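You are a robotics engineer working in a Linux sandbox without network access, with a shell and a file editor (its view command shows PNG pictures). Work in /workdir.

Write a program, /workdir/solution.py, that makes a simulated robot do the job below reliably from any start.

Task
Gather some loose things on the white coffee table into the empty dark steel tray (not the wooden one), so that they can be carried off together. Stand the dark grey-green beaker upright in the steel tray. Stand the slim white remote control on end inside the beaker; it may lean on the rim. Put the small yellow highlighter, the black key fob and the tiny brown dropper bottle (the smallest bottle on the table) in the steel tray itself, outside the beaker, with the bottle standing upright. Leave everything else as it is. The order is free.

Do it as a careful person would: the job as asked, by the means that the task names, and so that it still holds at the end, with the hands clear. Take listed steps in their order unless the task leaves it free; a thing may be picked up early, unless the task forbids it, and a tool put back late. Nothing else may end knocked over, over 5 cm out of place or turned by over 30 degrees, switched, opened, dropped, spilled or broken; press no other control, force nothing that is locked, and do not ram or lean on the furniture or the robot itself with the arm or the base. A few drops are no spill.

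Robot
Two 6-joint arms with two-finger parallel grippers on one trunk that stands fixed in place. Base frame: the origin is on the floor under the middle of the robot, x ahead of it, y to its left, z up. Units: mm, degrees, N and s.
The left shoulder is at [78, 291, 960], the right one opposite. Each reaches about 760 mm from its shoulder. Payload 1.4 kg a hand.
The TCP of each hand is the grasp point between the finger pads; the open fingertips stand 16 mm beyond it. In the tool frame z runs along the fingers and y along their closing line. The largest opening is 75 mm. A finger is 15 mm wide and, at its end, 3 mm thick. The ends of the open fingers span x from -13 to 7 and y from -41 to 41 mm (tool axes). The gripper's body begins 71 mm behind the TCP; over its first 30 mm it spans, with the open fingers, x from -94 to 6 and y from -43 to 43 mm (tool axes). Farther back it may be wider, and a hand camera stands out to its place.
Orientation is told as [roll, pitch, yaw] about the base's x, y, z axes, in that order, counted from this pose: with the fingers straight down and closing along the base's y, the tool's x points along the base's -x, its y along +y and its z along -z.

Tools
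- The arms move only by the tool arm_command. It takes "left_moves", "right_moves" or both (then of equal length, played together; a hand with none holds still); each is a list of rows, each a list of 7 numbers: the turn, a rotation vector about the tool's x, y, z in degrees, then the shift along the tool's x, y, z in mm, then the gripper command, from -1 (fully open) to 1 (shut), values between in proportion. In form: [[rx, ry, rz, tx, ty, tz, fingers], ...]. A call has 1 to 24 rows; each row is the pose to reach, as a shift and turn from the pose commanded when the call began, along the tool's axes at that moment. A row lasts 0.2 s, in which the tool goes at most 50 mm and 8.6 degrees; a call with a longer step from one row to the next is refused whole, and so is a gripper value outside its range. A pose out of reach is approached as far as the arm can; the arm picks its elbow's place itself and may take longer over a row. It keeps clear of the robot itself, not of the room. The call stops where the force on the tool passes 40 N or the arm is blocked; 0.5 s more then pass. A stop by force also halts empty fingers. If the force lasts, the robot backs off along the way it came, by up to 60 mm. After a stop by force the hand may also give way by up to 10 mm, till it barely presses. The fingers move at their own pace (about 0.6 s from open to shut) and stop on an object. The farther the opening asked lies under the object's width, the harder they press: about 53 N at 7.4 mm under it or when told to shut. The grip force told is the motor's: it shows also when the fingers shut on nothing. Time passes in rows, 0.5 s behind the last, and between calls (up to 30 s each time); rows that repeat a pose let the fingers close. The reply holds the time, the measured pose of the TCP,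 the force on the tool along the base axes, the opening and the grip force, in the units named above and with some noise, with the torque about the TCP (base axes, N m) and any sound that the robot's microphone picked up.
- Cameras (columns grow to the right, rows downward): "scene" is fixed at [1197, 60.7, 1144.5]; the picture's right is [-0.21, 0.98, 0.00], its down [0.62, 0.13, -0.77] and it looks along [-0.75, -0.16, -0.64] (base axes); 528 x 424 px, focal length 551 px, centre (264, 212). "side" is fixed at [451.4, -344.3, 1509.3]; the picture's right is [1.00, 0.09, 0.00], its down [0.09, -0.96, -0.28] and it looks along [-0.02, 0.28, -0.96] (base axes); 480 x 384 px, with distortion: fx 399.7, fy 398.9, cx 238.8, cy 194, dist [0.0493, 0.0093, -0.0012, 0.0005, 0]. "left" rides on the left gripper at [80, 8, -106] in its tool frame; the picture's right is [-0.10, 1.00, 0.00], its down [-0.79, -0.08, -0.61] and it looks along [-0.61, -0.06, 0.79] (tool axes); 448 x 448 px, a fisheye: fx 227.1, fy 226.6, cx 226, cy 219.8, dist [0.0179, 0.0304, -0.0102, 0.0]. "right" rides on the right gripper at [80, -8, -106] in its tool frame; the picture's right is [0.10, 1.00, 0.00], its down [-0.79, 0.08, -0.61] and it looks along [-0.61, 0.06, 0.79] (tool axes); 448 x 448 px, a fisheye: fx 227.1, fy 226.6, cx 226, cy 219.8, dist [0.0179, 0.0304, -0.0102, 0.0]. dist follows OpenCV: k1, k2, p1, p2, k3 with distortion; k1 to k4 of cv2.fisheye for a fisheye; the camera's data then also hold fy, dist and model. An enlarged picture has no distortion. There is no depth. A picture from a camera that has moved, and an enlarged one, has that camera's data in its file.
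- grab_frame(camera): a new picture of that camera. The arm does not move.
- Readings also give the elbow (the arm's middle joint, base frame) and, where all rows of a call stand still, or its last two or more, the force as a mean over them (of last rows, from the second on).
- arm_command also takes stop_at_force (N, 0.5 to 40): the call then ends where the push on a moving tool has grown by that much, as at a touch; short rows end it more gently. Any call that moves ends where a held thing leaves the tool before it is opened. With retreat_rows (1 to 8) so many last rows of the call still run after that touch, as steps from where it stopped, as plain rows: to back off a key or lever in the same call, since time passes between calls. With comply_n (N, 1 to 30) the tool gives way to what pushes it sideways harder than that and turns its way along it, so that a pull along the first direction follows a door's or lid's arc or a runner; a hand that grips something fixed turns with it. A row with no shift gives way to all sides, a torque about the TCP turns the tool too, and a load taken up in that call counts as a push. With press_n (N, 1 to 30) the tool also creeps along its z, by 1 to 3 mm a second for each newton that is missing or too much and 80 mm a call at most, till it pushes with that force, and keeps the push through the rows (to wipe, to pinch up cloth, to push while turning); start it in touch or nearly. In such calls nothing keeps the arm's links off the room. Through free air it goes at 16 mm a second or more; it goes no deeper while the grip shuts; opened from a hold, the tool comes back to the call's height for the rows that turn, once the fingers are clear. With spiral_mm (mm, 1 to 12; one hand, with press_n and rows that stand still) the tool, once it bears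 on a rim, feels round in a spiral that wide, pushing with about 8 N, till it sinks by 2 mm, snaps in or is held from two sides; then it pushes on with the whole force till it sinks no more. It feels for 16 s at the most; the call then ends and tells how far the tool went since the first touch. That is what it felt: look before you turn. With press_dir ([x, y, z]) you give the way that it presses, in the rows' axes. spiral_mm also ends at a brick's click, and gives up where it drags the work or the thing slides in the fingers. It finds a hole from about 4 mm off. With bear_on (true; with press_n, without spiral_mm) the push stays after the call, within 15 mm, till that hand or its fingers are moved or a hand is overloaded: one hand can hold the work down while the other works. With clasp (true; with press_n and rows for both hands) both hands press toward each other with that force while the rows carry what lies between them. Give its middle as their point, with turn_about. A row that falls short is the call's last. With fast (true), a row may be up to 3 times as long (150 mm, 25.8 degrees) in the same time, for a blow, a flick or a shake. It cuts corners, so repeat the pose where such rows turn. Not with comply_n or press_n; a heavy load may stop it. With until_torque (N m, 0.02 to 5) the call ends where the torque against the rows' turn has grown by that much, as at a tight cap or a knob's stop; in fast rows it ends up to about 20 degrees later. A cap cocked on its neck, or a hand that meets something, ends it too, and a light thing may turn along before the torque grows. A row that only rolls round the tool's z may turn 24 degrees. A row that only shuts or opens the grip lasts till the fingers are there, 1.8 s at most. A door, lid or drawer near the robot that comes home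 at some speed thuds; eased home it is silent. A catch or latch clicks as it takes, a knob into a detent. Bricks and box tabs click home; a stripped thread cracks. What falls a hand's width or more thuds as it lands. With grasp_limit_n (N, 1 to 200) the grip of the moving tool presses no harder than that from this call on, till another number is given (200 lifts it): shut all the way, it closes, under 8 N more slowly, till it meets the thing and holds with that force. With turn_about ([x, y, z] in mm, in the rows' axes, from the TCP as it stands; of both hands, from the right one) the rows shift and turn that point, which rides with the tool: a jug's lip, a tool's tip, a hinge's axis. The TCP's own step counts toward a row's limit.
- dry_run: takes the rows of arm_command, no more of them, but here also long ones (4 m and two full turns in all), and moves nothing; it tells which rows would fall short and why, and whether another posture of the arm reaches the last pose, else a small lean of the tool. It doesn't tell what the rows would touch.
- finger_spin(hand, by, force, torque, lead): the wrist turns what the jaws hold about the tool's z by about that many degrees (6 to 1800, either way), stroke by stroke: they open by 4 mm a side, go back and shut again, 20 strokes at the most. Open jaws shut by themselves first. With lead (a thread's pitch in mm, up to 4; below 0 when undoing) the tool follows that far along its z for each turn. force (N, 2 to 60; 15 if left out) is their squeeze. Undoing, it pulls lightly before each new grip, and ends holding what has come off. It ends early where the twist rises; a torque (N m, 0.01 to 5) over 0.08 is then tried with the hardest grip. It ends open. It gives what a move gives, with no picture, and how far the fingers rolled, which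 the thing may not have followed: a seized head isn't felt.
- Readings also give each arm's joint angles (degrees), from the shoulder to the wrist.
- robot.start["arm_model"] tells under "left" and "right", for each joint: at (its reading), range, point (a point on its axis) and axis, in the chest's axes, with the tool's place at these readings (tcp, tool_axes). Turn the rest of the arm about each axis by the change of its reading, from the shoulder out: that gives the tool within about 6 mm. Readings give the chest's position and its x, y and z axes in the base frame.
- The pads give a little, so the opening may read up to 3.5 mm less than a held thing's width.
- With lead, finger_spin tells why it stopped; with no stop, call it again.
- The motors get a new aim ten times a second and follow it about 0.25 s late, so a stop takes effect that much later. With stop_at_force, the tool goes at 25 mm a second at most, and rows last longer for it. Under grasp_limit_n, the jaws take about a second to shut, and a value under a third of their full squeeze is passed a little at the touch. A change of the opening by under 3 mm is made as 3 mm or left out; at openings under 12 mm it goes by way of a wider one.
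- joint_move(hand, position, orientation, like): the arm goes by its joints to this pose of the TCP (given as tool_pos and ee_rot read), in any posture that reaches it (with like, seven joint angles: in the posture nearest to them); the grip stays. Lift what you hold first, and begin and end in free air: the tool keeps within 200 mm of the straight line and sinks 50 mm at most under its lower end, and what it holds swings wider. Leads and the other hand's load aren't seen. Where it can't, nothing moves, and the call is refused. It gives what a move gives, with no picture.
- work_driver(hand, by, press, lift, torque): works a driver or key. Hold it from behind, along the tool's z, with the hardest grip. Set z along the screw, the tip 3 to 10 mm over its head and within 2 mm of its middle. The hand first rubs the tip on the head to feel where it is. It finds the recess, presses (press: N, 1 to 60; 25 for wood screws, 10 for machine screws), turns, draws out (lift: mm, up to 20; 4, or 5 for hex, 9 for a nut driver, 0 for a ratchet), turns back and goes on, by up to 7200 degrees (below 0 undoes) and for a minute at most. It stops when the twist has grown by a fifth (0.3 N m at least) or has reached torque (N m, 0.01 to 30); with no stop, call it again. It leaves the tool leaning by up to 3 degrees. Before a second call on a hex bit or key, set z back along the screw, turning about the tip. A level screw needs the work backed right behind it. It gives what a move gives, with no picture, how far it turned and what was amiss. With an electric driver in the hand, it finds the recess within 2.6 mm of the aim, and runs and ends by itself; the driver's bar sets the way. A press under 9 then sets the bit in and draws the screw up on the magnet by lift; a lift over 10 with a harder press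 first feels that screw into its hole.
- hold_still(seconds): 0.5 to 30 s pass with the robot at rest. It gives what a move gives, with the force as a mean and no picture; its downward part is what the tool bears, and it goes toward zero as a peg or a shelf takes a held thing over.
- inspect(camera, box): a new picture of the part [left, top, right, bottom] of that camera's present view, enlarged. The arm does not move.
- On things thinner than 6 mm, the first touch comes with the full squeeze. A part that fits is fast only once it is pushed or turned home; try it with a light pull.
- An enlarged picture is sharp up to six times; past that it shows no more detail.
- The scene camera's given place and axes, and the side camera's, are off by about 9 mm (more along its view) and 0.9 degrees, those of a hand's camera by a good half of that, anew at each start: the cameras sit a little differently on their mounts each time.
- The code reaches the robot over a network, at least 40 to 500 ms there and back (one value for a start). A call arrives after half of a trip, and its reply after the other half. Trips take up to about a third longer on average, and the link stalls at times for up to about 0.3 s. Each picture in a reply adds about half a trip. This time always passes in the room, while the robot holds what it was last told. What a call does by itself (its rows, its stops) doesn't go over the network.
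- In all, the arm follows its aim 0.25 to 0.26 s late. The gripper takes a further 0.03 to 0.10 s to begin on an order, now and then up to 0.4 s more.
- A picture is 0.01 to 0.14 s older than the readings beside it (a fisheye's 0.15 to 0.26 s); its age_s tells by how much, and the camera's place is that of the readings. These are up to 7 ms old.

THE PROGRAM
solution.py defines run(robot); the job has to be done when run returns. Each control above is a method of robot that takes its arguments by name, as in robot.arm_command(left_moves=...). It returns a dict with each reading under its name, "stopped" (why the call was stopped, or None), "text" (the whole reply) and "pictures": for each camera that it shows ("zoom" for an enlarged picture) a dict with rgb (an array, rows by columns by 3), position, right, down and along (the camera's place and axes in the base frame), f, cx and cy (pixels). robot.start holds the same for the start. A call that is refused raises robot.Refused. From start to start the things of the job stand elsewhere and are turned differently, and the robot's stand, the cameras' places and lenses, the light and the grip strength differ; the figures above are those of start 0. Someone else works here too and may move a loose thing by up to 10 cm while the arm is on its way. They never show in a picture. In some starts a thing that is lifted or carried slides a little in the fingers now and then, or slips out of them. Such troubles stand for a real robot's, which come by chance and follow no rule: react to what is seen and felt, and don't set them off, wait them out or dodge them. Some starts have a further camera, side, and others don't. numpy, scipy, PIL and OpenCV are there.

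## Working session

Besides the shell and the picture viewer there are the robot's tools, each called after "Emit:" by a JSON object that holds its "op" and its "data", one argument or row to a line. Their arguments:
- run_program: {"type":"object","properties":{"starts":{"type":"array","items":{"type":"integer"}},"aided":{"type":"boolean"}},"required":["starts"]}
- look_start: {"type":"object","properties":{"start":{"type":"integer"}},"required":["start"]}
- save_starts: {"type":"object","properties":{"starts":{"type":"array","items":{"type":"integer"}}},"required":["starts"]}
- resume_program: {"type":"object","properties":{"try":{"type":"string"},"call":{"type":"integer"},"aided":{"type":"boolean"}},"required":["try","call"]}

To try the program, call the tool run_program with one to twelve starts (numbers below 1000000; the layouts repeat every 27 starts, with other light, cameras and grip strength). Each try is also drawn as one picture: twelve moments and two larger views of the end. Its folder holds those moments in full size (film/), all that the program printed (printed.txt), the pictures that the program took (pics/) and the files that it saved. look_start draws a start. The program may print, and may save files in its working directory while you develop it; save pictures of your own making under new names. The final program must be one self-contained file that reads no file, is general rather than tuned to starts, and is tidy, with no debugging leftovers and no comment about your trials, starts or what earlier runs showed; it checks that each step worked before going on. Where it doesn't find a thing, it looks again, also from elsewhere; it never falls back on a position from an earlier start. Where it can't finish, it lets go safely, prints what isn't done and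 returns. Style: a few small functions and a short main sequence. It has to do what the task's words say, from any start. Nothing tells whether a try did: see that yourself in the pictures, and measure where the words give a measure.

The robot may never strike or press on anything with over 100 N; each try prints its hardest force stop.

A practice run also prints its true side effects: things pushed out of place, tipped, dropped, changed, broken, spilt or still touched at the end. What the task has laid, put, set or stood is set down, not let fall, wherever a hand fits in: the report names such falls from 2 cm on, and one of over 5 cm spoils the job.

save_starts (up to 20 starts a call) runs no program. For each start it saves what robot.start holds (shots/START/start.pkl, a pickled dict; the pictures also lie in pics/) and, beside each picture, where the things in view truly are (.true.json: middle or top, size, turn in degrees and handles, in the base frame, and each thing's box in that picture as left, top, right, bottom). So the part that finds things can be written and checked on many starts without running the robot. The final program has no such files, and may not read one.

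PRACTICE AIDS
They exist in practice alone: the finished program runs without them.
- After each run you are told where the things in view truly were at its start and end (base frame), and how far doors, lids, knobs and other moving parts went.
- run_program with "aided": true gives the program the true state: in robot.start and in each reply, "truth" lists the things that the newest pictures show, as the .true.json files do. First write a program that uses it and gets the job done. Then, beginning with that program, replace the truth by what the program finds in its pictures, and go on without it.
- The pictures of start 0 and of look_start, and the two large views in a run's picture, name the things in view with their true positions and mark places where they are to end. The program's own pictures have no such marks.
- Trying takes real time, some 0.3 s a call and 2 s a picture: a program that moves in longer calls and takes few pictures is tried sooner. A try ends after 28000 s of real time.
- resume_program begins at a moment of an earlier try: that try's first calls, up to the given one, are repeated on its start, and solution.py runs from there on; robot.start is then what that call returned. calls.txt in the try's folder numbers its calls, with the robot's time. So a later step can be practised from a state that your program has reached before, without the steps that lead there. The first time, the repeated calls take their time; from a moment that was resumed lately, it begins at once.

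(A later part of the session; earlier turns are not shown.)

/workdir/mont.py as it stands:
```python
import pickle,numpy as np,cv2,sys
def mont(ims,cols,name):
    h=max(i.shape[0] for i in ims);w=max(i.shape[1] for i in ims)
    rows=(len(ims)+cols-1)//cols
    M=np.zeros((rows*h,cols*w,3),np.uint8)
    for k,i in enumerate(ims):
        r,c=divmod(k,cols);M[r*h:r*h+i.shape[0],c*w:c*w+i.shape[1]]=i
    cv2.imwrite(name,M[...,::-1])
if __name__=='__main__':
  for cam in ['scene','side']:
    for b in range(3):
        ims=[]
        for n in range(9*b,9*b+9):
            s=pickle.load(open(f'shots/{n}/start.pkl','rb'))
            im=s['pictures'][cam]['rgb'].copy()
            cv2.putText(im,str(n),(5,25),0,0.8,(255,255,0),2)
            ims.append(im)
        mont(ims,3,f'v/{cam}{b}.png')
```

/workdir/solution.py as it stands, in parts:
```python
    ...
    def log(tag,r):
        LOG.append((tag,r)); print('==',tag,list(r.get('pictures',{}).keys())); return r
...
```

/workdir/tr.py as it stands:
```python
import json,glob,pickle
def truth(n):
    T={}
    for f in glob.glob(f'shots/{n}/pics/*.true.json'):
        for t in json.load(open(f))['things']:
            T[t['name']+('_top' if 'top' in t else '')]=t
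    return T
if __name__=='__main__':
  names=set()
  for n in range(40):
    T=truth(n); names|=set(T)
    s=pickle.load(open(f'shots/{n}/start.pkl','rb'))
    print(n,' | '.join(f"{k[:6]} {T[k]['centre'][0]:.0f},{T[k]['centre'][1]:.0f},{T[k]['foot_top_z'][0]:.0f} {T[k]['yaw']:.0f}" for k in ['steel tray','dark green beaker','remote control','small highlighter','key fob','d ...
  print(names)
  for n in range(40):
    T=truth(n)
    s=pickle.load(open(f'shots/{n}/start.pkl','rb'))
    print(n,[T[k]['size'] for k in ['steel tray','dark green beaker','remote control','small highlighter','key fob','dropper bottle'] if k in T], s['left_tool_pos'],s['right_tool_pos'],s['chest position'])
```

```bash
cd /workdir; ls runs/003_start0 runs/003_start0/*/ | head -60; cut -c1-400 runs/003_start0/printed.txt | grep -v -E "^(right_|chest|left_(ft|grip|elbow|open))" | head -75; cat runs/003_start0/calls.txt | cut -c1-120 | head -5
```

```text
runs/003_start0:
calls.txt
film
film.png
log.pkl
pics
printed.txt
solution.py

runs/003_start0/film/:
00_0s.png
01_0s.png
02_0s.png
03_5s.png
04_5s.png
05_5s.png
06_5s.png
07_5s.png
08_5s.png
09_8s.png
10_8s.png
11_8s.png

runs/003_start0/pics/:
000_left.json
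000_left.png
000_right.json
000_right.png
000_scene.json
000_scene.png
000_side.json
000_side.png
010_left.json
010_left.png
011_zoom.json
011_zoom.png
012_zoom.json
012_zoom.png
013_zoom.json
013_zoom.png
015_zoom.json
015_zoom.png
016_zoom.json
016_zoom.png
019_zoom.json
019_zoom.png
020_zoom.json
020_zoom.png
/workdir/runs/003_start0 ['Refused', 'start']
dict_keys(['stopped', 'text', 'time_s', 'left_tool_pos', 'left_ee_rot', 'left_contact_force', 'left_ft_torque', 'left_opening', 'left_grip_force', 'left_joint angles', 'left_elbow', 'right_tool_pos', 'right_ee_rot', 'right_contact_force', 'right_ft_torque', 'right_opening', 'right_grip_force', 'right_joint angles', 'right_elbow', 'chest position', 'chest axes', 'truth', 'pictures', 'arm_model'])
== still []
time_s: 0.8
left_tool_pos: [378.9, 120.9, 758.3]
left_ee_rot: [0.0, -0.8, -0.2]
left_contact_force: [0.2, 0.4, 0.1]
left_mean force: [0.23, -0.16, 0.2]
left_joint angles: [26.5, 43.3, 0.0, 97.8, 38.2, 90.4, 26.3]
left joints allow a turn about the tool's z of: [150.0, -90.0]
dict_keys(['stopped', 'text', 'time_s', 'left_tool_pos', 'left_ee_rot', 'left_contact_force', 'left_mean force', 'left_ft_torque', 'left_opening', 'left_grip_force', 'left_joint angles', 'left_elbow', 'right_tool_pos', 'right_ee_rot', 'right_contact_force', 'right_mean force', 'right_ft_torque', 'right_opening', 'right_grip_force', 'right_joint angles', 'right_elbow', "left joints allow a turn abo
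(600, 140, 432) -45 left hand would fall short: row 10 (row 10: joint 2 at its end (1 is at the shoulder); short by 15.0 mm and 2.0 degrees; no clear posture reaches the last pose from here)
(620, 140, 432) -45 left hand would fall short: row 11 (row 11: joint 2 at its end (1 is at the shoulder); short by 30.0 mm and 3.0 degrees; no clear posture reaches the last pose from here)
(620, 140, 432) -55 left hand would fall short: row 11 (row 11: joint 2 at its end (1 is at the shoulder); short by 26.0 mm and 3.0 degrees; no clear posture reaches the last pose from here)
(640, 140, 432) -55 left hand would fall short: row 11 (row 11: joint 2 at its end (1 is at the shoulder); short by 39.0 mm and 5.0 degrees; no clear posture reaches the last pose from here)
(450, 200, 432) 0 every row is in reach
(480, 200, 432) 0 left hand would fall short: row 9 (row 9: joint 2 at its end (1 is at the shoulder); short by 31.0 mm and 1.0 degrees; no clear posture reaches the last pose from here; it does with the tool turned by [-8.0, -29.0, 0.0] degrees about the base axes)
dict_keys(['stopped', 'text', 'left hand would fall short', 'truth', 'pictures'])
== go []
(450, 120, 600) [452.1, 117.5, 605.0] [0.1, -0.8, 0.0] [-7.9, 1.8, 5.0] 2.9 None
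== hold []
time_s: 4.5
left_tool_pos: [452.3, 117.4, 605.0]
left_ee_rot: [0.1, -0.8, 0.0]
left_contact_force: [-5.4, 2.0, 2.9]
left_mean force: [-5.31, 1.46, 2.93]
left_joint angles: [22.8, 78.9, 0.0, 65.6, 34.8, 90.4, 22.9]
== frame ['left']
taken
== z ['zoom']
1.44 times; it has an f, cx and cy of its own
{'position': array([371.5, 126.6, 710.8]), 'right': array([0.0977, 0.9952, 0.0025]), 'down': array([ 0.7782, -0.0779,  0.6232]), 'along': array([ 0.6204, -0.059 , -0.782 ]), 'f': 327.2, 'cx': 226.0, 'cy': 212.4, 'age_s': 0.236, 'rgb': (448, 448, 3)}
== z ['zoom']
{'position': array([371.6, 126.6, 710.8]), 'right': array([0.0977, 0.9952, 0.0025]), 'down': array([ 0.7782, -0.0779,  0.6232]), 'along': array([ 0.6204, -0.059 , -0.782 ]), 'f': 104.4, 'cx': 223.8, 'cy': 223.8, 'age_s': 0.218, 'rgb': (448, 448, 3)}
== z ['zoom']
{'position': array([371.6, 126.6, 710.8]), 'right': array([0.0977, 0.9952, 0.0025]), 'down': array([ 0.7782, -0.0779,  0.6232]), 'along': array([ 0.6204, -0.059 , -0.782 ]), 'f': 801.7, 'cx': -85.3, 'cy': 517.1, 'age_s': 0.215, 'rgb': (448, 448, 3)}
== z ['zoom']
{'position': array([1197. ,   60.7, 1144.5]), 'right': array([-0.2086,  0.978 ,  0.    ]), 'down': array([ 0.6238,  0.1331, -0.7702]), 'along': array([-0.7532, -0.1607, -0.6378]), 'f': 1459.6, 'cx': -109.6, 'cy': -21.2, 'age_s': 0.05, 'rgb': (424, 528, 3)}
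== z ['zoom']
{'position': array([1197. ,   60.7, 1144.5]), 'right': array([-0.2086,  0.978 ,  0.    ]), 'down': array([ 0.6238,  0.1331, -0.7702]), 'along': array([-0.7532, -0.1607, -0.6378]), 'f': 2123.1, 'cx': 819.1, 'cy': 65.5, 'age_s': 0.046, 'rgb': (424, 528, 3)}
== go []
(450, 120, 600) [451.2, 118.4, 602.3] [0.1, -0.6, 0.1] [1.6, -1.0, -0.2] 6.6 None
== go []
(450, 120, 600) [451.1, 118.4, 602.3] [0.1, -0.6, 0.1] [1.9, -0.9, 0.4] 7.4 None
== z ['zoom']
== z ['zoom']
[{'name': 'dark green beaker', 'centre': [598.0, -347.0, 479.0], 'size': [82.0, 80.0, 108.0], 'yaw': -148.0, 'tilt': 0, 'foot_top_z': [425.0, 533.0]}, {'name': 'steel tray', 'top': [590.0, -90.0, 427.0], 'size': [200.0, 320.0], 'yaw': -90.0}, {'name': 'remote control', 'centre': [457.0, -352.0, 433.0], 'size': [135.0, 42.0, 17.0], 'yaw': -118.0, 'tilt': 0, 'foot_top_z': [425.0, 442.0]}, {'name': '
1 0.8 s arm_command
2 0.9 s dry_run
3 1.0 s dry_run
4 1.1 s dry_run
5 1.2 s dry_run
```

```bash
cd /workdir; python3 - <<'E'
import cv2,numpy as np
from mont import mont
ims=[]
for f in ['010_left','011_zoom','019_zoom','015_zoom','016_zoom','020_zoom']:
    im=cv2.imread(f'runs/003_start0/pics/{f}.png')[...,::-1]
    ims.append((255*(im/255)**0.6).astype(np.uint8))
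mont(ims,3,'v/h.png')
E
```

```text
(no output)
```

View /workdir/v/h.png

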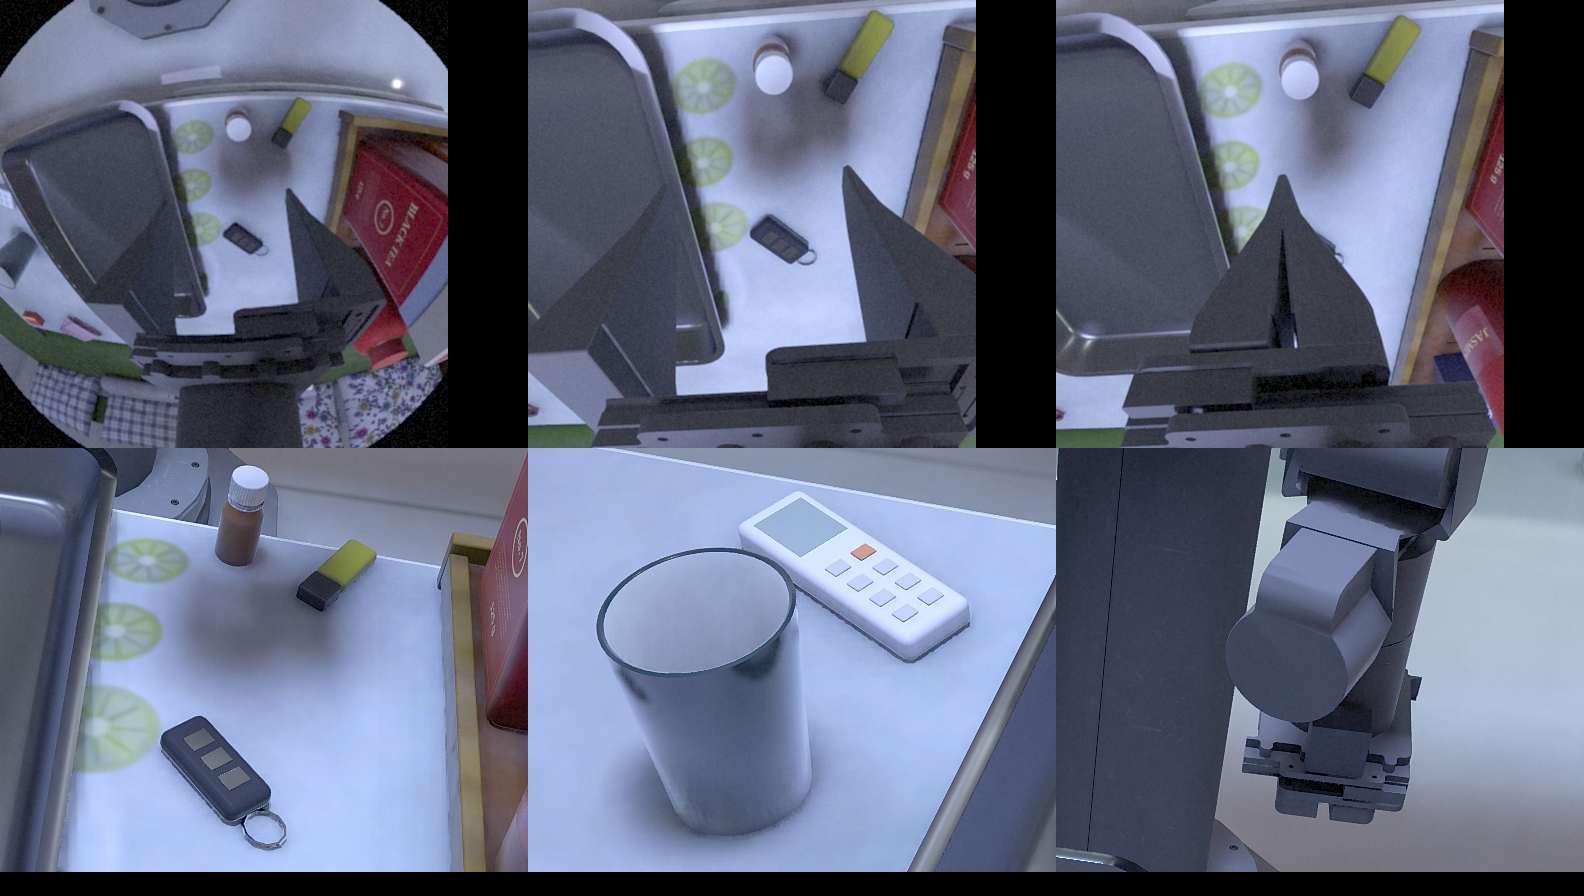

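```bash
cd /workdir; cat > gt.py <<'E'
import numpy as np, json, pickle, itertools
from scipy.spatial.transform import Rotation as Rot
from scipy.optimize import least_squares
def axes(p): return np.array([p['right'],p['down'],p['along']],float).T
def proj(p,P,R=None,c=None):
    R=axes(p) if R is None else R; c=np.array(p['position']) if c is None else c
    q=(np.asarray(P,float)-c)@R
    fy=p.get('fy',p['f'])
    if p.get('model')=='fisheye':
        r=np.hypot(q[...,0],q[...,1]);t=np.arctan2(r,q[...,2]);k=p['dist']
        s=t*(1+k[0]*t**2+k[1]*t**4+k[2]*t**6+k[3]*t**8)/np.maximum(r,1e-9)
        x,y=q[...,0]*s,q[...,1]*s
    else:
        x,y=q[...,0]/q[...,2],q[...,1]/q[...,2]
        if p.get('model')=='radial':
            k1,k2,p1,p2,k3=p['dist'];r2=x*x+y*y;s=1+k1*r2+k2*r2**2+k3*r2**3
            x,y=x*s+2*p1*x*y+p2*(r2+2*x*x),y*s+p1*(r2+2*y*y)+2*p2*x*y
    return np.stack([p['cx']+p['f']*x,p['cy']+fy*y],-1)
S=np.array(list(itertools.product([-.5,.5],repeat=3)))
def corners(t):
    yaw=t['yaw']
    return np.array(t['centre'])+(S*t['size'])@Rot.from_euler('z',yaw,degrees=True).as_matrix().T
def fit(p,things,shape):
    R0=axes(p);c0=np.array(p['position'],float);H,W=shape[:2]
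    th=[t for t in things if 'box' in t and 'centre' in t and t['tilt']==0]
    C=np.array([corners(t) for t in th]);B=np.array([t['box'] for t in th],float)
    ok=(B>0)&(B<np.array([W,H,W,H])-1)
    def res(x):
        u=proj(p,C,Rot.from_rotvec(x[:3]).as_matrix()@R0,c0+x[3:])
        return (np.concatenate([u.min(1),u.max(1)],1)-B)[ok]
    o=least_squares(res,np.zeros(6),loss='soft_l1',x_scale=[.01]*3+[5]*3)
    return o.x,o.fun,[t['name'] for t in th]
if __name__=='__main__':
  np.set_printoptions(precision=1,suppress=True,linewidth=200)
  for n in range(12):
    s=pickle.load(open(f'shots/{n}/start.pkl','rb'))
    for cam in ['scene','left','right']:
        p=s['pictures'][cam];T=json.load(open(f'shots/{n}/pics/000_{cam}.true.json'))['things']
        x,r,nm=fit(p,T,p['rgb'].shape)
        print(n,cam,np.degrees(x[:3]),x[3:],len(r),np.round(np.std(r),2),np.round(np.abs(r).max(),1))
E
python3 gt.py
```

```text
0 scene [0.9 3.5 0.1] [ 35.1 -13.6 -51.3] 37 9.21 42.7
0 left [ 1.3  3.4 -0.7] [ 7.5 -1.  12.5] 43 11.34 56.0
0 right [ 5.  -2.6 -0.2] [ -3.7 -10.4 -12.9] 32 9.15 40.0
1 scene [-0.4  1.7  1.7] [30.4 12.3 11.4] 55 7.98 33.8
1 left [ 4.1  4.8 -0.5] [25.4  4.6 14. ] 50 15.56 73.9
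1 right [-2.3  0.1 -0.3] [-0.8 -6.1 15.2] 28 9.46 33.1
2 scene [-0.5  1.8  0.2] [ 8.9  1.7 14.2] 48 5.37 25.2
2 left [2.2 0.3 3. ] [  2.8 -15.8  18.1] 45 15.16 68.0
2 right [-0.8  2.6  4.2] [  5.5 -13.   50.9] 30 3.74 10.2
3 scene [-0.2 -1.4  0.3] [ -4.  -11.8  13.5] 40 17.63 99.9
3 left [ 2.2  0.6 -2.5] [5.3 5.3 7.6] 50 11.45 62.9
3 right [2.7 2.9 0.5] [17.4 -8.3 21.6] 27 6.65 26.9
4 scene [0.3 2.7 1.8] [ 74.8 -13.4  -3.7] 56 10.87 38.3
4 left [-0.3  0.3 -2.9] [11.1  3.   7.8] 49 16.23 83.9
4 right [-3.6  1.7 -2.3] [ 8.6 25.9 14. ] 17 5.88 13.2
5 scene [-0.6  2.3  0.4] [53.  16.  12.4] 56 9.15 34.9
5 left [ 2.6 -0.3 -2.1] [  2.9 -11.7  34.4] 46 12.67 53.8
5 right [ 1.2  5.6 -0.2] [ 40.8 -12.9  11.1] 17 12.02 37.6
6 scene [-0.7  0.6  0.2] [ 1.1  4.2 -8.3] 34 4.48 15.8
6 left [-0.5 -2.1  2.5] [  3.8 -13.2   8. ] 38 3.98 12.3
6 right [ 1.9 -1.6 -3.8] [-11.5  19.3 -46.5] 18 6.21 16.6
7 scene [ 0.4 -4.6 -0.4] [-63.9  -1.1  -2.3] 44 13.1 41.3
7 left [ 5.3  3.2 -1.4] [21.7 -6.4 11. ] 51 14.44 63.9
7 right [3.3 3.  3.2] [ 19.3 -27.6 -12.9] 40 9.96 50.7
8 scene [-1.7  3.1  2.1] [64.  15.8 11.6] 52 11.72 55.4
8 left [ 2.   1.6 -1.8] [ 0.6  1.1 23.9] 46 14.29 65.5
8 right [ 3.  -1.3 -3.7] [ 6.8 -8.4 -5.5] 38 9.68 54.8
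9 scene [ 0.4 -0.2 -0.7] [  4.5 -19.5  15.8] 45 12.84 69.7
9 left [ 2.8  3.3 -0.3] [ 16.7 -16.8  14.6] 50 17.68 74.4
9 right [1.7 4.  1. ] [ 17.1 -23.5  -1.9] 36 12.33 64.5
10 scene [ 1.5  1.  -1.4] [ 13.  -25.2   5.6] 38 6.34 21.8
10 left [1.5 4.2 0.8] [16.1 -3.9 17.6] 46 13.97 67.6
10 right [ 1.9  3.5 -0.1] [ 3.1 19.8 24.4] 37 8.12 38.6
11 scene [-0.4 -0.7  0.6] [-8.9  6.8 24.1] 40 14.39 77.6
11 left [ 3.   3.5 -1. ] [ 15.9 -10.6   9.1] 46 12.43 59.3
11 right [4.1 5.9 3.7] [ 48.3 -17.5  13.2] 26 9.97 49.0
```

```bash
cd /workdir; python3 - <<'E'
from gt import *
np.set_printoptions(precision=1,suppress=True,linewidth=200)
for n,cam in [(0,'side'),(6,'left')]:
    s=pickle.load(open(f'shots/{n}/start.pkl','rb'));p=s['pictures'][cam]
    for t in json.load(open(f'shots/{n}/pics/000_{cam}.true.json'))['things']:
        if 'box' in t:
            u=proj(p,corners(t));print(cam,t['name'],t['box'],np.r_[u.min(0),u.max(0)]-t['box'])
L=pickle.load(open('runs/003_start0/log.pkl','rb'))
for tag,r in L:
    print(tag,[ (t['name'],t['box']) for t in r.get('truth',[]) if 'box' in t][:3])
E
```

```text
side dark green beaker [280, 296, 315, 332] [-6.1 -3.4 10.7  9.6]
side remote control [217, 284, 258, 337] [2.1 1.4 3.8 4.4]
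side small highlighter [239, 105, 261, 123] [1.1 1.4 1.9 3.4]
side key fob [297, 130, 326, 152] [ 1.9 -3.   6.4  3.7]
side dropper bottle [239, 128, 249, 140] [ 2.  -5.1  3.   2.8]
side tall red tea tin lid [272, 1, 316, 50] [-10.1   1.6   2.3   1.8]
side lid [240, 121, 248, 132] [1.9 2.2 3.3 2.2]
side tall red tea tin [269, 49, 309, 89] [-10.2 -44.6   8.3   3. ]
side orange tea tin lid [270, -1, 312, 6] [ -6.7 -13.8   3.   20.9]
side round red tea caddy lid [341, 31, 366, 55] [1.8 0.7 1.4 2.3]
side slim red tea caddy lid [318, 2, 350, 32] [1.6 1.8 1.4 3.3]
side round red tea caddy [321, 36, 367, 94] [ 1.3 -9.4  6.9  3.9]
side steel tray [215, 157, 376, 274] [4.2 4.3 0.1 1. ]
left dark green beaker [69, 212, 111, 261] [-2.2 11.3  4.  18.1]
left remote control [19, 105, 62, 157] [-0.  20.3 -4.4 17.6]
left small highlighter [271, 154, 290, 185] [-2.5  8.2 -2.9  9.4]
left key fob [284, 206, 292, 235] [-0.5  8.1 10.3 12.5]
left dropper bottle [305, 85, 329, 106] [-5.7  7.5 -0.7  8.3]
left lid [317, 91, 335, 110] [-6.9  6.4 -7.1  3.5]
left steel tray [71, 53, 256, 250] [ 5.6 13.  -2.6 14.1]
left tall red tea tin lid [418, 151, 497, 247] [ 5.7  5.4 10.3 -0.2]
left tall red tea tin [365, 112, 486, 227] [ 4.2  6.1 18.5 17.2]
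left round red tea caddy lid [390, 249, 419, 276] [2.8 1.4 9.9 5.2]
still []
go []
hold []
frame []
z []
z []
z []
z []
z []
go []
go []
z []
z []
```

```bash
cd /workdir; cat > core.py <<'E'
import numpy as np, pickle
from scipy.spatial.transform import Rotation as Rot
DOWN=np.diag([-1.,1,-1]); UP=np.array([0,0,1.])
def rot(axis,deg): return Rot.from_euler(axis,deg,degrees=True).as_matrix()
def R_of(rpy): return rot('xyz',rpy)@DOWN
def aim(yaw,pitch=0,roll=0): return rot('z',yaw)@rot('y',-pitch)@rot('x',roll)@DOWN
def unit(v): return np.asarray(v,float)/np.linalg.norm(v)
def base(h): return np.array([60.,300 if h=='left' else -300,960])
WR=np.array([-44.4,0,-167.3])
def ik(h,p,R):
    W=p+R@WR-base(h); out=unit([W[0],W[1],0]); n=np.cross(UP,out); z=R[:,2]
    d=unit(z-n*(z@n)); P=W-73*d-20*out; L=np.linalg.norm(P)
    a,b=264.,252.2
    c=(a*a+L*L-b*b)/(2*a*L)
    if c>1: return None
    up=np.arctan2(P[2],P@out)+np.arccos(c); E=a*(np.cos(up)*out+np.sin(up)*UP)
    fore=np.arctan2((P-E)[2],(P-E)@out); de=np.arctan2(d[2],d@out)
    if de>np.pi/2: de-=2*np.pi
    ax=np.cross(d,n)
    roll=np.arctan2(ax@R[:,1],-ax@R[:,0])
    q=np.degrees([np.arctan2(out[1],out[0]),np.pi/2-up,up-fore,fore-de,np.arcsin(z@n),roll])+[0,0,13.75,-13.75,0,0]
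    return q
def slack(h,p,R):
    q=ik(h,p,R)
    if q is None: return -99
    return min(118-q[1],q[2]-25,175-q[2],88-abs(q[3]),88-abs(q[4]),118-abs(q[5]))
class Bot:
    def __init__(s,robot):
        s.r=robot; s.last=robot.start; s.log=[('start',robot.start)]; s.grip={'left':-1,'right':-1}
    def call(s,name,tag='',**k):
        r=getattr(s.r,name)(**k); s.log.append((tag or name,r)); s.last={**s.last,**r}; return r
    def pose(s,h): return np.array(s.last[h+'_tool_pos']),R_of(s.last[h+'_ee_rot'])
    def move(s,h,p,R=None,step=30,tag='',**k):
        p0,R0=s.pose(h); R=R0 if R is None else R
        rv=Rot.from_matrix(R0.T@R).as_rotvec(degrees=True); t=R0.T@(np.array(p)-p0)
        n=int(min(24,max(1,np.ceil(np.linalg.norm(rv)/8),np.ceil(np.linalg.norm(t)/step))))
        r=s.call('arm_command',tag or 'move',**{h+'_moves':[[*(rv*i/n),*(t*i/n),s.grip[h]] for i in range(1,n+1)]},**k)
        p1,R1=s.pose(h)
        print(tag,h,'to',np.round(p),'err',np.round(p1-p,1),np.round(Rot.from_matrix(R1@R.T).as_rotvec(degrees=True),1),'F',r[h+'_contact_force'],r['stopped'] or '')
        return r
    def fingers(s,h,g,n=1,**k):
        s.grip[h]=g; r=s.call('arm_command','grip',**{h+'_moves':[[0]*6+[g]]*n},**k)
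        print('grip',g,r[h+'_opening'],r[h+'_grip_force'],r[h+'_contact_force'],r['stopped'] or ''); return r
    def frame(s,c,tag=''): return s.call('grab_frame',tag,camera=c)['pictures'][c]
    def zoom(s,c,box,tag=''): return s.call('inspect',tag,camera=c,box=[int(b) for b in box])['pictures']['zoom']
    def truth(s,name):
        for tag,r in s.log[::-1]:
            for t in r.get('truth',[]):
                if t['name']==name and 'centre' in t: return t
    def save(s): pickle.dump(s.log,open('log.pkl','wb'))
E
python3 - <<'E'
from core import *
np.set_printoptions(precision=1,suppress=True)
for n in range(3):
    s=pickle.load(open(f'shots/{n}/start.pkl','rb'))
    for h in ['left','right']:
        print(ik(h,np.array(s[h+'_tool_pos']),R_of(s[h+'_ee_rot'])),s[h+'_joint angles'])
        m=s['arm_model'][h];A=np.array(m['tool_axes']).T;P=np.array(m['point']);ax=np.array(m['axis'])
        # wrist point
        t=np.linalg.lstsq(np.c_[ax[5],-ax[6]],P[6]-P[5],rcond=None)[0];W=P[5]+t[0]*ax[5]
        print(A.T@(W-m['tcp']),np.linalg.norm(W-P[4]),np.linalg.norm(P[4]-P[3]),np.linalg.norm(P[3]-P[1]))
E
cat > solution.py <<'E'
import sys; sys.path.insert(0,'/workdir')
from core import *
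from gt import proj
def run(robot):
    b=Bot(robot); sc=robot.start['pictures']['scene']
    for h,y in (('left',170),('right',-300)):
        p,R=b.pose(h); b.move(h,[p[0],p[1],750],aim(0)); b.move(h,[450,y,750],aim(0,12)); b.hold=b.call('hold_still',seconds=.5); b.frame(h,'look_'+h)
    b.frame('scene','scene')
    for h,name in (('left','dropper bottle'),('left','small highlighter'),('left','key fob'),('right','remote control'),('right','dark green beaker')):
        t=b.truth(name); c=np.array(t['centre']); top=t['foot_top_z'][1]
        for dz in (100,40):
            p=np.array([c[0],c[1],top+dz]); d=c-base(h); yaw=np.degrees(np.arctan2(d[1],d[0]))
            for pitch in range(0,50,5):
                if slack(h,p,aim(yaw,pitch))>3: break
            else: continue
            if dz==100: q=b.pose(h)[0]; b.move(h,[q[0],q[1],max(q[2],620)]); b.move(h,[p[0],p[1],max(p[2],620)],aim(yaw,pitch))
            b.move(h,p,aim(yaw,pitch)); b.move(h,p,aim(yaw,pitch))
            f=b.frame(h,f'{name} {dz}'); u=proj(f,c); w=85
            b.zoom(h,np.clip([u[0]-w,u[1]-w,u[0]+w,u[1]+w],0,448),f'z {name} {dz}')
        q=b.pose(h)[0]; b.move(h,[min(q[0],480),q[1],650])
    b.move('left',[400,200,750],aim(0))
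    for yaw in (0,90):
        b.move('right',[450,-200,560],aim(yaw))
        p,R=b.pose('right')
        for cam in ('scene','side'):
            u=proj(robot.start['pictures'][cam],p+[0,0,100]);w=100
            b.zoom(cam,np.clip([u[0]-w*1.25,u[1]-w,u[0]+w*1.25,u[1]+w],0,[480,384,480,384]),f'hand {cam} {yaw}')
    b.save()
E
```

```text
[-26.4  43.4  97.6  38.3   0.4 -26.2] [26.5, 43.3, 0.0, 97.8, 38.2, 90.4, 26.3]
[ -44.     0.  -166.3] 74.01148691967964 252.2332452314722 264.0217036533171
[-44.6  54.1 103.8  21.6  -0.6 -44.5] [-44.6, 54.1, 0.0, 103.8, 21.5, 90.6, -44.5]
[ -44.    -0.  -166.3] 73.96180801249292 252.31103820483165 263.98469652614335
[-30.8  56.6  87.6  34.9  -0.  -30.5] [30.8, 56.5, 0.0, 87.8, 34.8, 90.0, 30.5]
[ -43.9    0.  -166.4] 73.95730095723138 252.2546332577461 263.99594693858467
[-42.7  39.7 105.3  34.3  -0.6 -42.4] [-42.7, 39.7, 0.0, 105.4, 34.2, 90.6, -42.5]
[ -44.1    0.  -166.3] 74.07169369484036 252.20828693760242 263.925027233114
[-11.3  58.4  89.5  31.6   0.1 -11.3] [11.3, 58.4, 0.0, 89.7, 31.5, 90.1, 11.3]
[ -44.1    0.  -166.3] 73.94287723274027 252.26151113477462 263.96122821353896
[-37.1  51.6 102.1  25.2  -0.7 -36.9] [-37.1, 51.5, 0.0, 102.2, 25.1, 90.7, -36.9]
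[ -43.9    0.  -166.3] 74.00467930726252 252.23540592073905 263.9522115838395
```

Emit:
{"op": "run_program", "data": {
  "starts": [1],
  "aided": true
}}

```text
start 1: the program ran to its end; ended at 64 s after 71 calls; force stops 0; side effects: none; picture: runs/004_start1/film.png
truly, at the start (base frame, mm): dark green beaker middle [557.0, -343.0, 479.0], turned 148.0 degrees; steel tray top [537.0, -86.0, 427.0], turned 93.0 degrees; remote control middle [365.0, -309.0, 433.0], turned 140.0 degrees; tea cup top [557.0, -343.0, 430.0], turned 148.0 degrees; small highlighter middle [566.0, 172.0, 431.0], turned -50.0 degrees; key fob middle [579.0, 258.0, 432.0], turned 11.0 degrees; dropper bottle middle [330.0, 190.0, 459.0], turned -90.0 degrees; lid middle [330.0, 190.0, 488.0], turned -90.0 degrees; tall red tea tin lid middle [417.0, 385.0, 667.0], turned -92.0 degrees; tall red tea tin middle [417.0, 385.0, 569.0], turned -92.0 degrees; round red tea caddy lid middle [586.0, 374.0, 634.0], turned -90.0 degrees; steel tray middle [537.0, -86.0, 449.0], turned 93.0 degrees; round red tea caddy middle [586.0, 374.0, 548.0], turned -90.0 degrees; orange tea tin lid middle [414.0, 479.0, 630.0], turned -92.0 degrees; slim red tea caddy lid middle [539.0, 461.0, 614.0], turned -90.0 degrees; orange tea tin middle [414.0, 479.0, 548.0], turned -92.0 degrees
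truly, at the end (base frame, mm): dark green beaker middle [557.0, -343.0, 479.0], turned 148.0 degrees; steel tray top [537.0, -86.0, 427.0], turned 93.0 degrees; remote control middle [365.0, -309.0, 433.0], turned 140.0 degrees; tea cup top [557.0, -343.0, 430.0], turned 148.0 degrees; small highlighter middle [566.0, 172.0, 431.0], turned -50.0 degrees; key fob middle [579.0, 258.0, 432.0], turned 11.0 degrees; dropper bottle middle [330.0, 190.0, 459.0], turned -90.0 degrees; steel tray middle [537.0, -86.0, 449.0], turned 93.0 degrees; tall red tea tin lid middle [417.0, 385.0, 667.0], turned -92.0 degrees; tall red tea tin middle [417.0, 385.0, 569.0], turned -92.0 degrees; lid middle [330.0, 190.0, 488.0], turned -90.0 degrees; round red tea caddy lid middle [586.0, 374.0, 634.0], turned -90.0 degrees; orange tea tin lid middle [414.0, 479.0, 630.0], turned -92.0 degrees; slim red tea caddy lid middle [539.0, 461.0, 614.0], turned -90.0 degrees; round red tea caddy middle [586.0, 374.0, 548.0], turned -90.0 degrees; orange tea tin middle [414.0, 479.0, 548.0], turned -92.0 degrees
, 0.3, 4.0] 
 left to [566. 172. 537.] err [-3.7  0.3 -2.2] [-0.   0.3  0.1] F [-10.6, 3.2, 6.6] 
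 left to [566. 172. 537.] err [ 4.1 -1.7  2.8] [-0.2 -0.4  0.1] F [-9.4, 2.5, 5.2] 
 left to [566. 172. 477.] err [-4.7  1.5 -1.5] [0.1 0.7 0.3] F [-8.7, 1.3, 8.0] 
 left to [566. 172. 477.] err [ 2.2  0.1 -2.7] [-0.  -0.4  0.2] F [9.3, -2.7, -7.8] 
 left to [480. 172. 650.] err [ 0.3  2.1 -5.8] [ 0.4  1.  -0.3] F [5.4, -0.8, -5.1] 
 left to [480. 174. 644.] err [ 0.1 -0.1 -0.9] [-0.  -0.2 -0. ] F [3.2, -0.7, -2.9] 
 left to [579. 258. 620.] err [ 1.5 -2.7 12.4] [ 0.1 -1.2  0.2] F [-12.2, 0.8, 5.9] 
 left to [579. 258. 540.] err [-2.2 -2.1 -1.1] [ 0.   0.1 -0.2] F [-11.9, 0.9, 8.0] 
 left to [579. 258. 540.] err [3.5 0.4 1.6] [-0.2 -0.2  0.1] F [-7.6, -0.5, 5.3] 
 left to [579. 258. 480.] err [-4.7  1.7 -3.8] [-0.   0.8  0.2] F [-11.7, 0.9, 8.4] 
 left to [579. 258. 480.] err [ 2.5  1.1 -0.6] [-0.1 -0.3 -0.1] F [8.8, -1.1, -5.3] 
 left to [480. 259. 650.] err [-4.2  0.8 -5.9] [-0.   0.8 -0.3] F [5.6, 0.1, -6.3] 
 right to [ 450. -297.  750.] err [0. 0. 0.] [ 0.   0.  -0.1] F [-2.7, -0.1, 1.0] 
 right to [ 365. -309.  620.] err [-1.3  1.   3.5] [0.  0.1 0.2] F [-2.5, 0.6, 4.1] 
 right to [ 365. -309.  542.] err [ 1.1 -2.3  0.4] [ 0.   0.  -0.3] F [-1.8, 0.4, 4.2] 
 right to [ 365. -309.  542.] err [ 2.5 -1.1 -0.9] [-0.1 -0.4 -0. ] F [-1.6, -1.6, 3.3] 
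 right to [ 365. -309.  482.] err [-1.1 -1.3  0. ] [ 0.  0. -0.] F [-1.5, 0.4, 3.9] 
 right to [ 365. -309.  482.] err [-0.4 -0.3 -0.5] [-0.  -0.1  0.1] F [-1.1, -0.9, 4.0] 
 right to [ 365. -309.  650.] err [-0.2  1.8 -7.9] [0.  0.6 0.1] F [3.2, -1.3, -4.0] 
 right to [ 364. -308.  642.] err [ 0.  -0.1 -0.1] [0. 0. 0.] F [1.1, -0.4, -1.8] 
 right to [ 557. -343.  633.] err [-2.3  1.5  7. ] [-0.1  0.5  0.1] F [-5.3, 0.5, 3.0] 
 right to [ 557. -343.  633.] err [ 6.7 -0.9  6.9] [-0.2 -0.9 -0.1] F [0.0, 1.5, 1.8] 
 right to [ 557. -343.  633.] err [-7.7 -0.1 -9.2] [-0.   0.7  0. ] F [-0.7, 0.4, -0.8] 
 right to [ 557. -343.  573.] err [ 6.1 -1.   6. ] [ 0.  -0.7 -0. ] F [-8.2, 1.2, 3.8] 
 right to [ 557. -343.  573.] err [ 2.1 -0.7  0. ] [ 0.1 -0.5 -0. ] F [-4.5, 0.0, 4.5] 
 right to [ 480. -344.  650.] err [-10.1   0.9 -11.2] [ 0.1  1.7 -0.2] F [3.9, 0.1, -4.9] 
 left to [400 200 750] err [ 1.   0.4 -2.1] [ 0.5 -0.2  0.2] F [5.0, -0.7, -3.9] 
 right to [ 450 -200  560] err [ 8.8 -0.9 11.4] [ 0.2 -1.5  0.2] F [-7.6, -3.8, 6.1] 
 right to [ 450 -200  560] err [ -8.2  -1.8 -11. ] [-0.5  1.6 -0.8] F [-2.9, -0.8, 0.5]
```

```bash
cd /workdir; sed -i 's/WR=np.array(\[-44.4,0,-167.3\])/WR=np.array([-44.,0,-166.3])/; s/P=W-73\*d/P=W-74*d/' core.py; python3 - <<'E'
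import cv2,numpy as np,pickle
from mont import mont
from gt import proj
L=pickle.load(open('runs/004_start1/log.pkl','rb'))
T=[t for t in L[0][1]['truth'] if 'centre' in t]
ims=[];hs=[]
for tag,r in L[1:]:
    for c,p in r.get('pictures',{}).items():
        im=(255*(p['rgb']/255)**0.6).astype(np.uint8).copy()
        if tag.startswith('hand'): hs.append(im); continue
        for t in T:
            u=proj(p,[*t['centre'][:2],t['foot_top_z'][1]])
            if np.abs(u).max()<2000: cv2.drawMarker(im,tuple(int(v) for v in u),(255,0,0),0,10)
        cv2.putText(im,tag,(5,20),0,.6,(255,255,0),1)
        if tag.startswith('z') or tag.startswith('look'): ims.append(im)
mont(ims,4,'v/h.png');mont(hs,2,'v/g.png')
E
```

```text
(no output)
```

View /workdir/v/h.png

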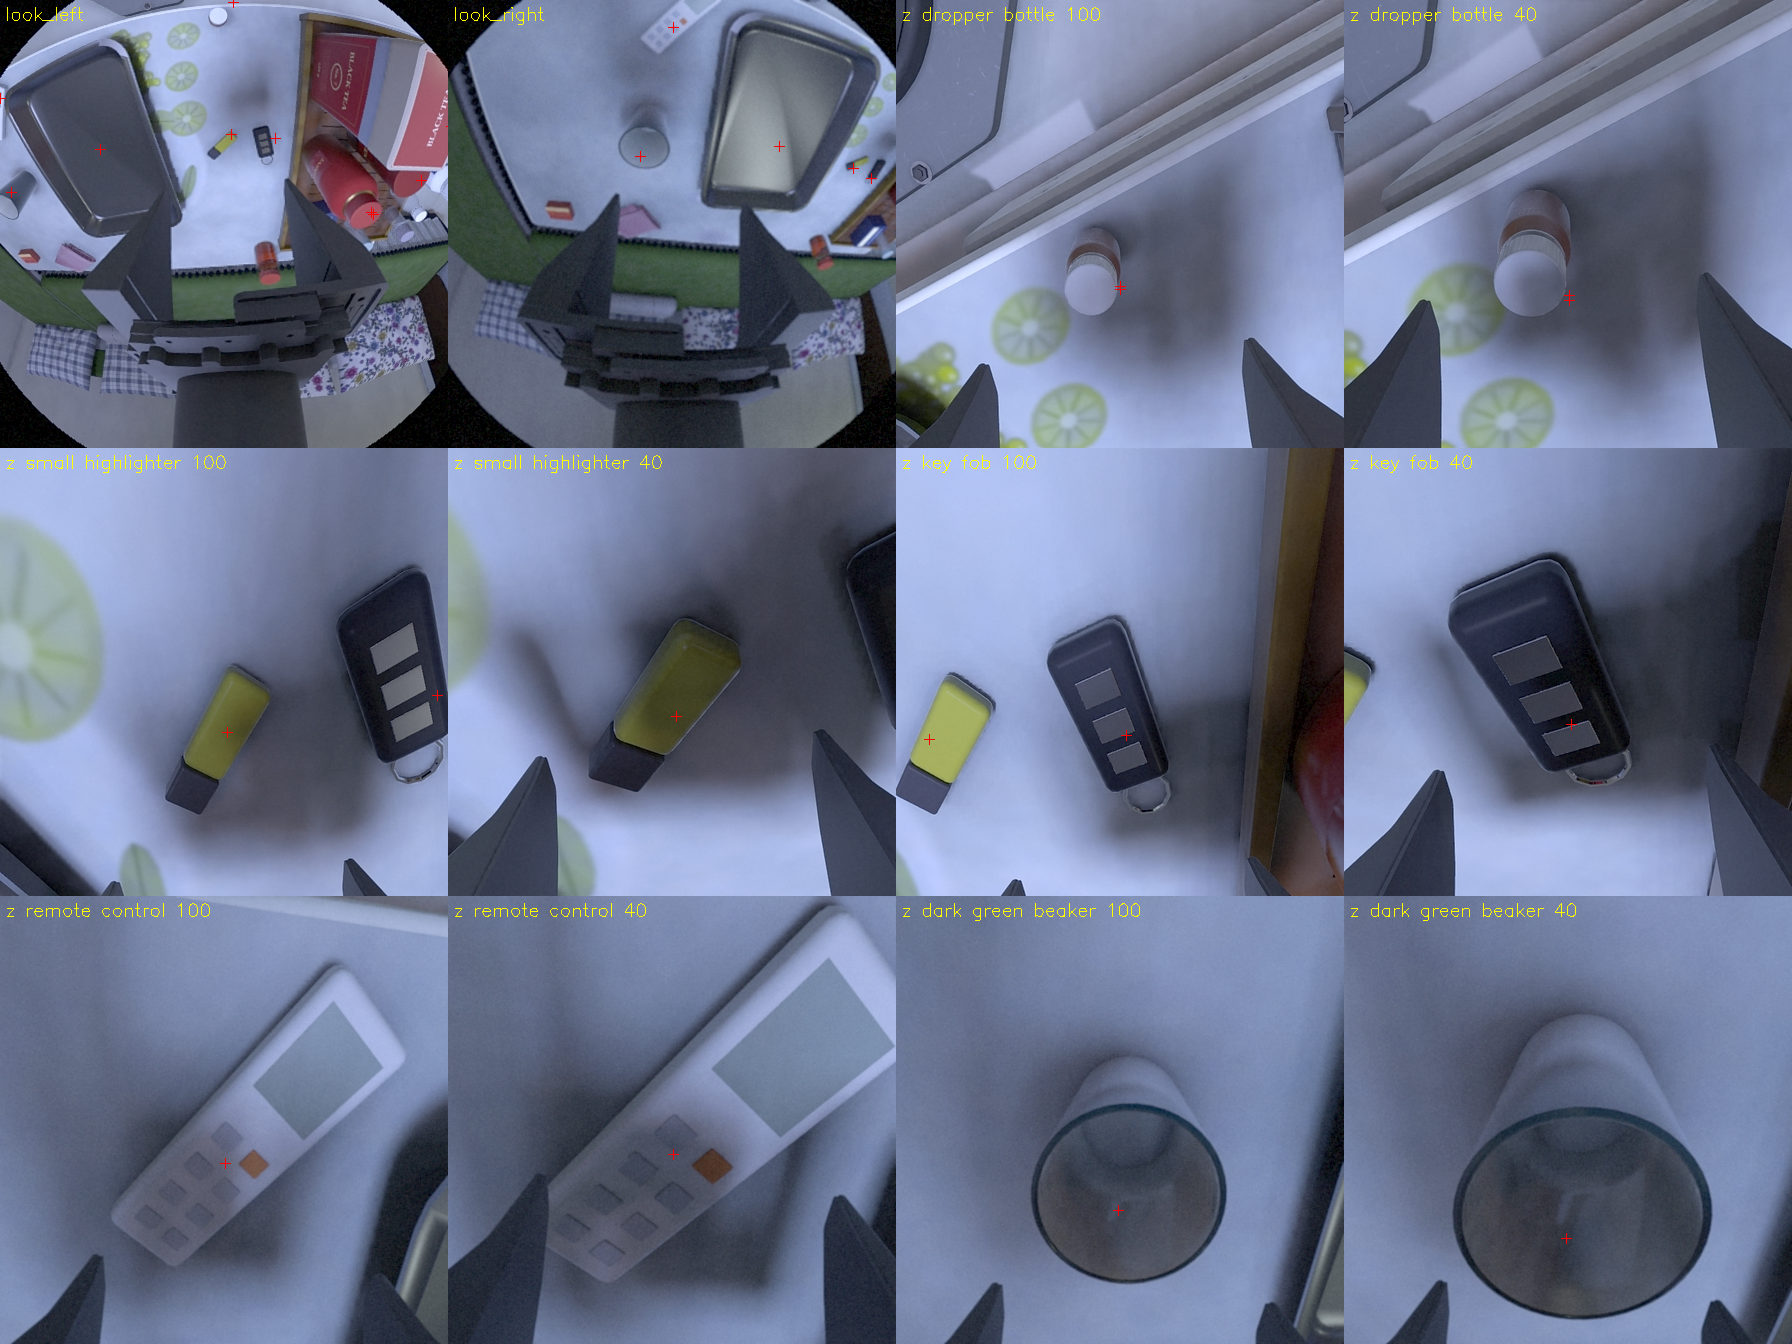

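View /workdir/v/g.png

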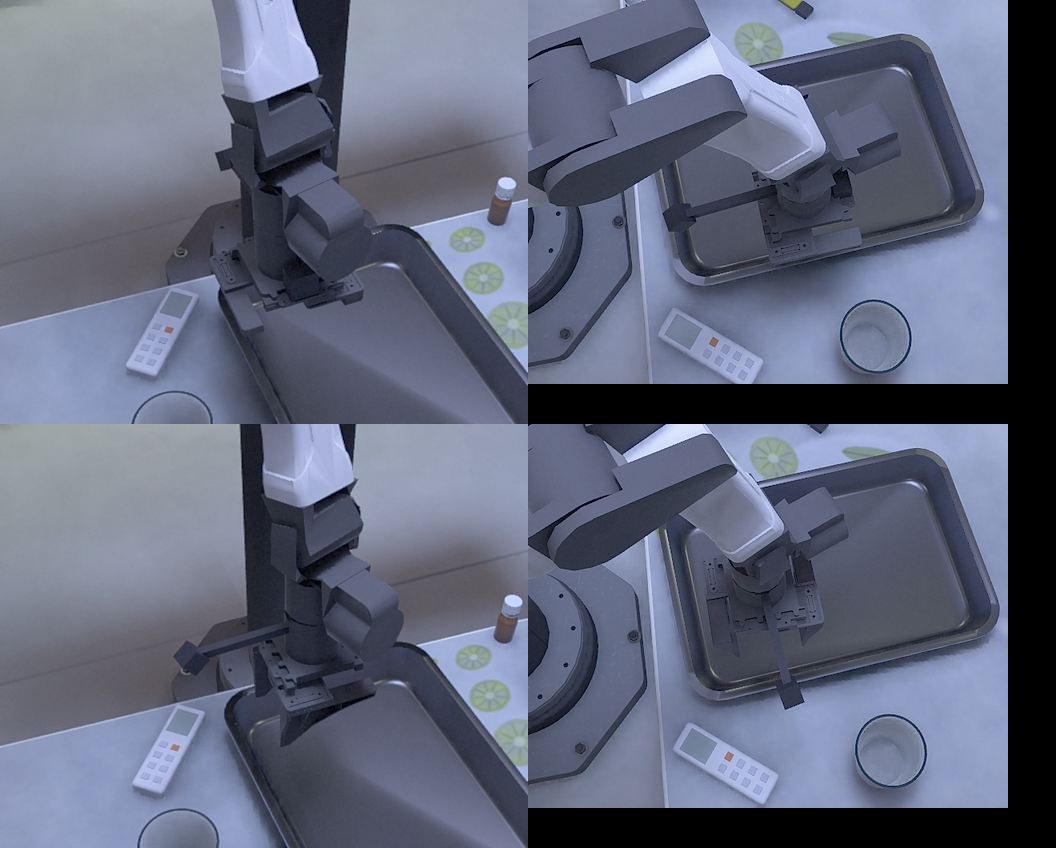

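```bash
cd /workdir
cat > solution.py <<'E'
import sys; sys.path.insert(0,'/workdir')
from core import *
from gt import proj
def run(robot):
    sys.stdout=open('out.txt','w')
    b=Bot(robot); sc=robot.start['pictures']['scene']
    cmd={h:b.pose(h) for h in ('left','right')}
    def amove(h,p,R=None,step=30,still=0,tag='',**k):
        p0,R0=cmd[h]; R=R0 if R is None else R; p=np.array(p,float)
        rv=Rot.from_matrix(R0.T@R).as_rotvec(degrees=True); t=R0.T@(p-p0)
        n=int(min(24,max(1,np.ceil(np.linalg.norm(rv)/8),np.ceil(np.linalg.norm(t)/step))))
        rows=[[*(rv*i/n),*(t*i/n),b.grip[h]] for i in range(1,n+1)]
        r=b.call('arm_command',tag,**{h+'_moves':rows+rows[-1:]*still},**k); cmd[h]=(p,R)
        p1,R1=b.pose(h)
        print(tag,h,'to',np.round(p),'err',np.round(p1-p,1),np.round(Rot.from_matrix(R1@R.T).as_rotvec(degrees=True),1),'F',r[h+'_contact_force'],r['time_s'],r['stopped'] or '')
        return r
    al=np.array(sc['along']); yaw=np.degrees(np.arctan2(-al[1],-al[0])); pitch=np.degrees(np.arcsin(-al[2]))
    amove('left',[400,150,760],aim(0))
    amove('right',[400,-400,720],aim(0))
    for roll,g in ((0,-1),(0,1),(85,1)):
        R=aim(yaw,pitch)@rot('z',roll); b.grip['right']=g
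        amove('right',[520,-280,620],R,still=3)
        u=proj(sc,b.pose('right')[0]-70*R[:,2]); w=90
        b.zoom('scene',[u[0]-w*1.245,u[1]-w,u[0]+w*1.245,u[1]+w],f'hand {roll} {g}')
    R=aim(0,20)
    amove('right',[500,-280,620],R)
    for p in ([480,-280,580],[480,-280,620],[520,-280,620],[480,-280,620],[480,-250,620],[480,-280,620]):
        amove('right',p,R,tag='plain'); amove('right',p,R,still=5,tag='   still')
    goal=np.array([500,-280,600.]); amove('right',goal,R)
    for i in range(4): amove('right',cmd['right'][0]+goal-b.pose('right')[0],R); print('   goal err',np.round(b.pose('right')[0]-goal,1))
    # touch
    R=aim(-15,20); b.grip['left']=1
    amove('left',[520,170,600],R); amove('left',[520,170,470],R)
    for f in (3,6,10):
        r=amove('left',[520,170,425],R,step=5,stop_at_force=f,tag=f'touch{f}'); print(b.pose('left')[0])
        r=b.call('hold_still',seconds=.5); print('  held',b.pose('left')[0],r['left_contact_force'])
        cmd['left']=b.pose('left'); amove('left',[520,170,470],R)
    for z in (455,450,446,443,440,437,434,431): amove('left',[520,170,z],R,tag='step')
    amove('left',[520,170,470],R)
    r=amove('left',[520,170,455],R); r=amove('left',[520,170,455],R,still=8,press_n=5,press_dir=list(R.T@[0,0,-1]),tag='press'); print(r['text'])
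    b.save(); sys.stdout.flush()
E
```

```text
(no output)
```

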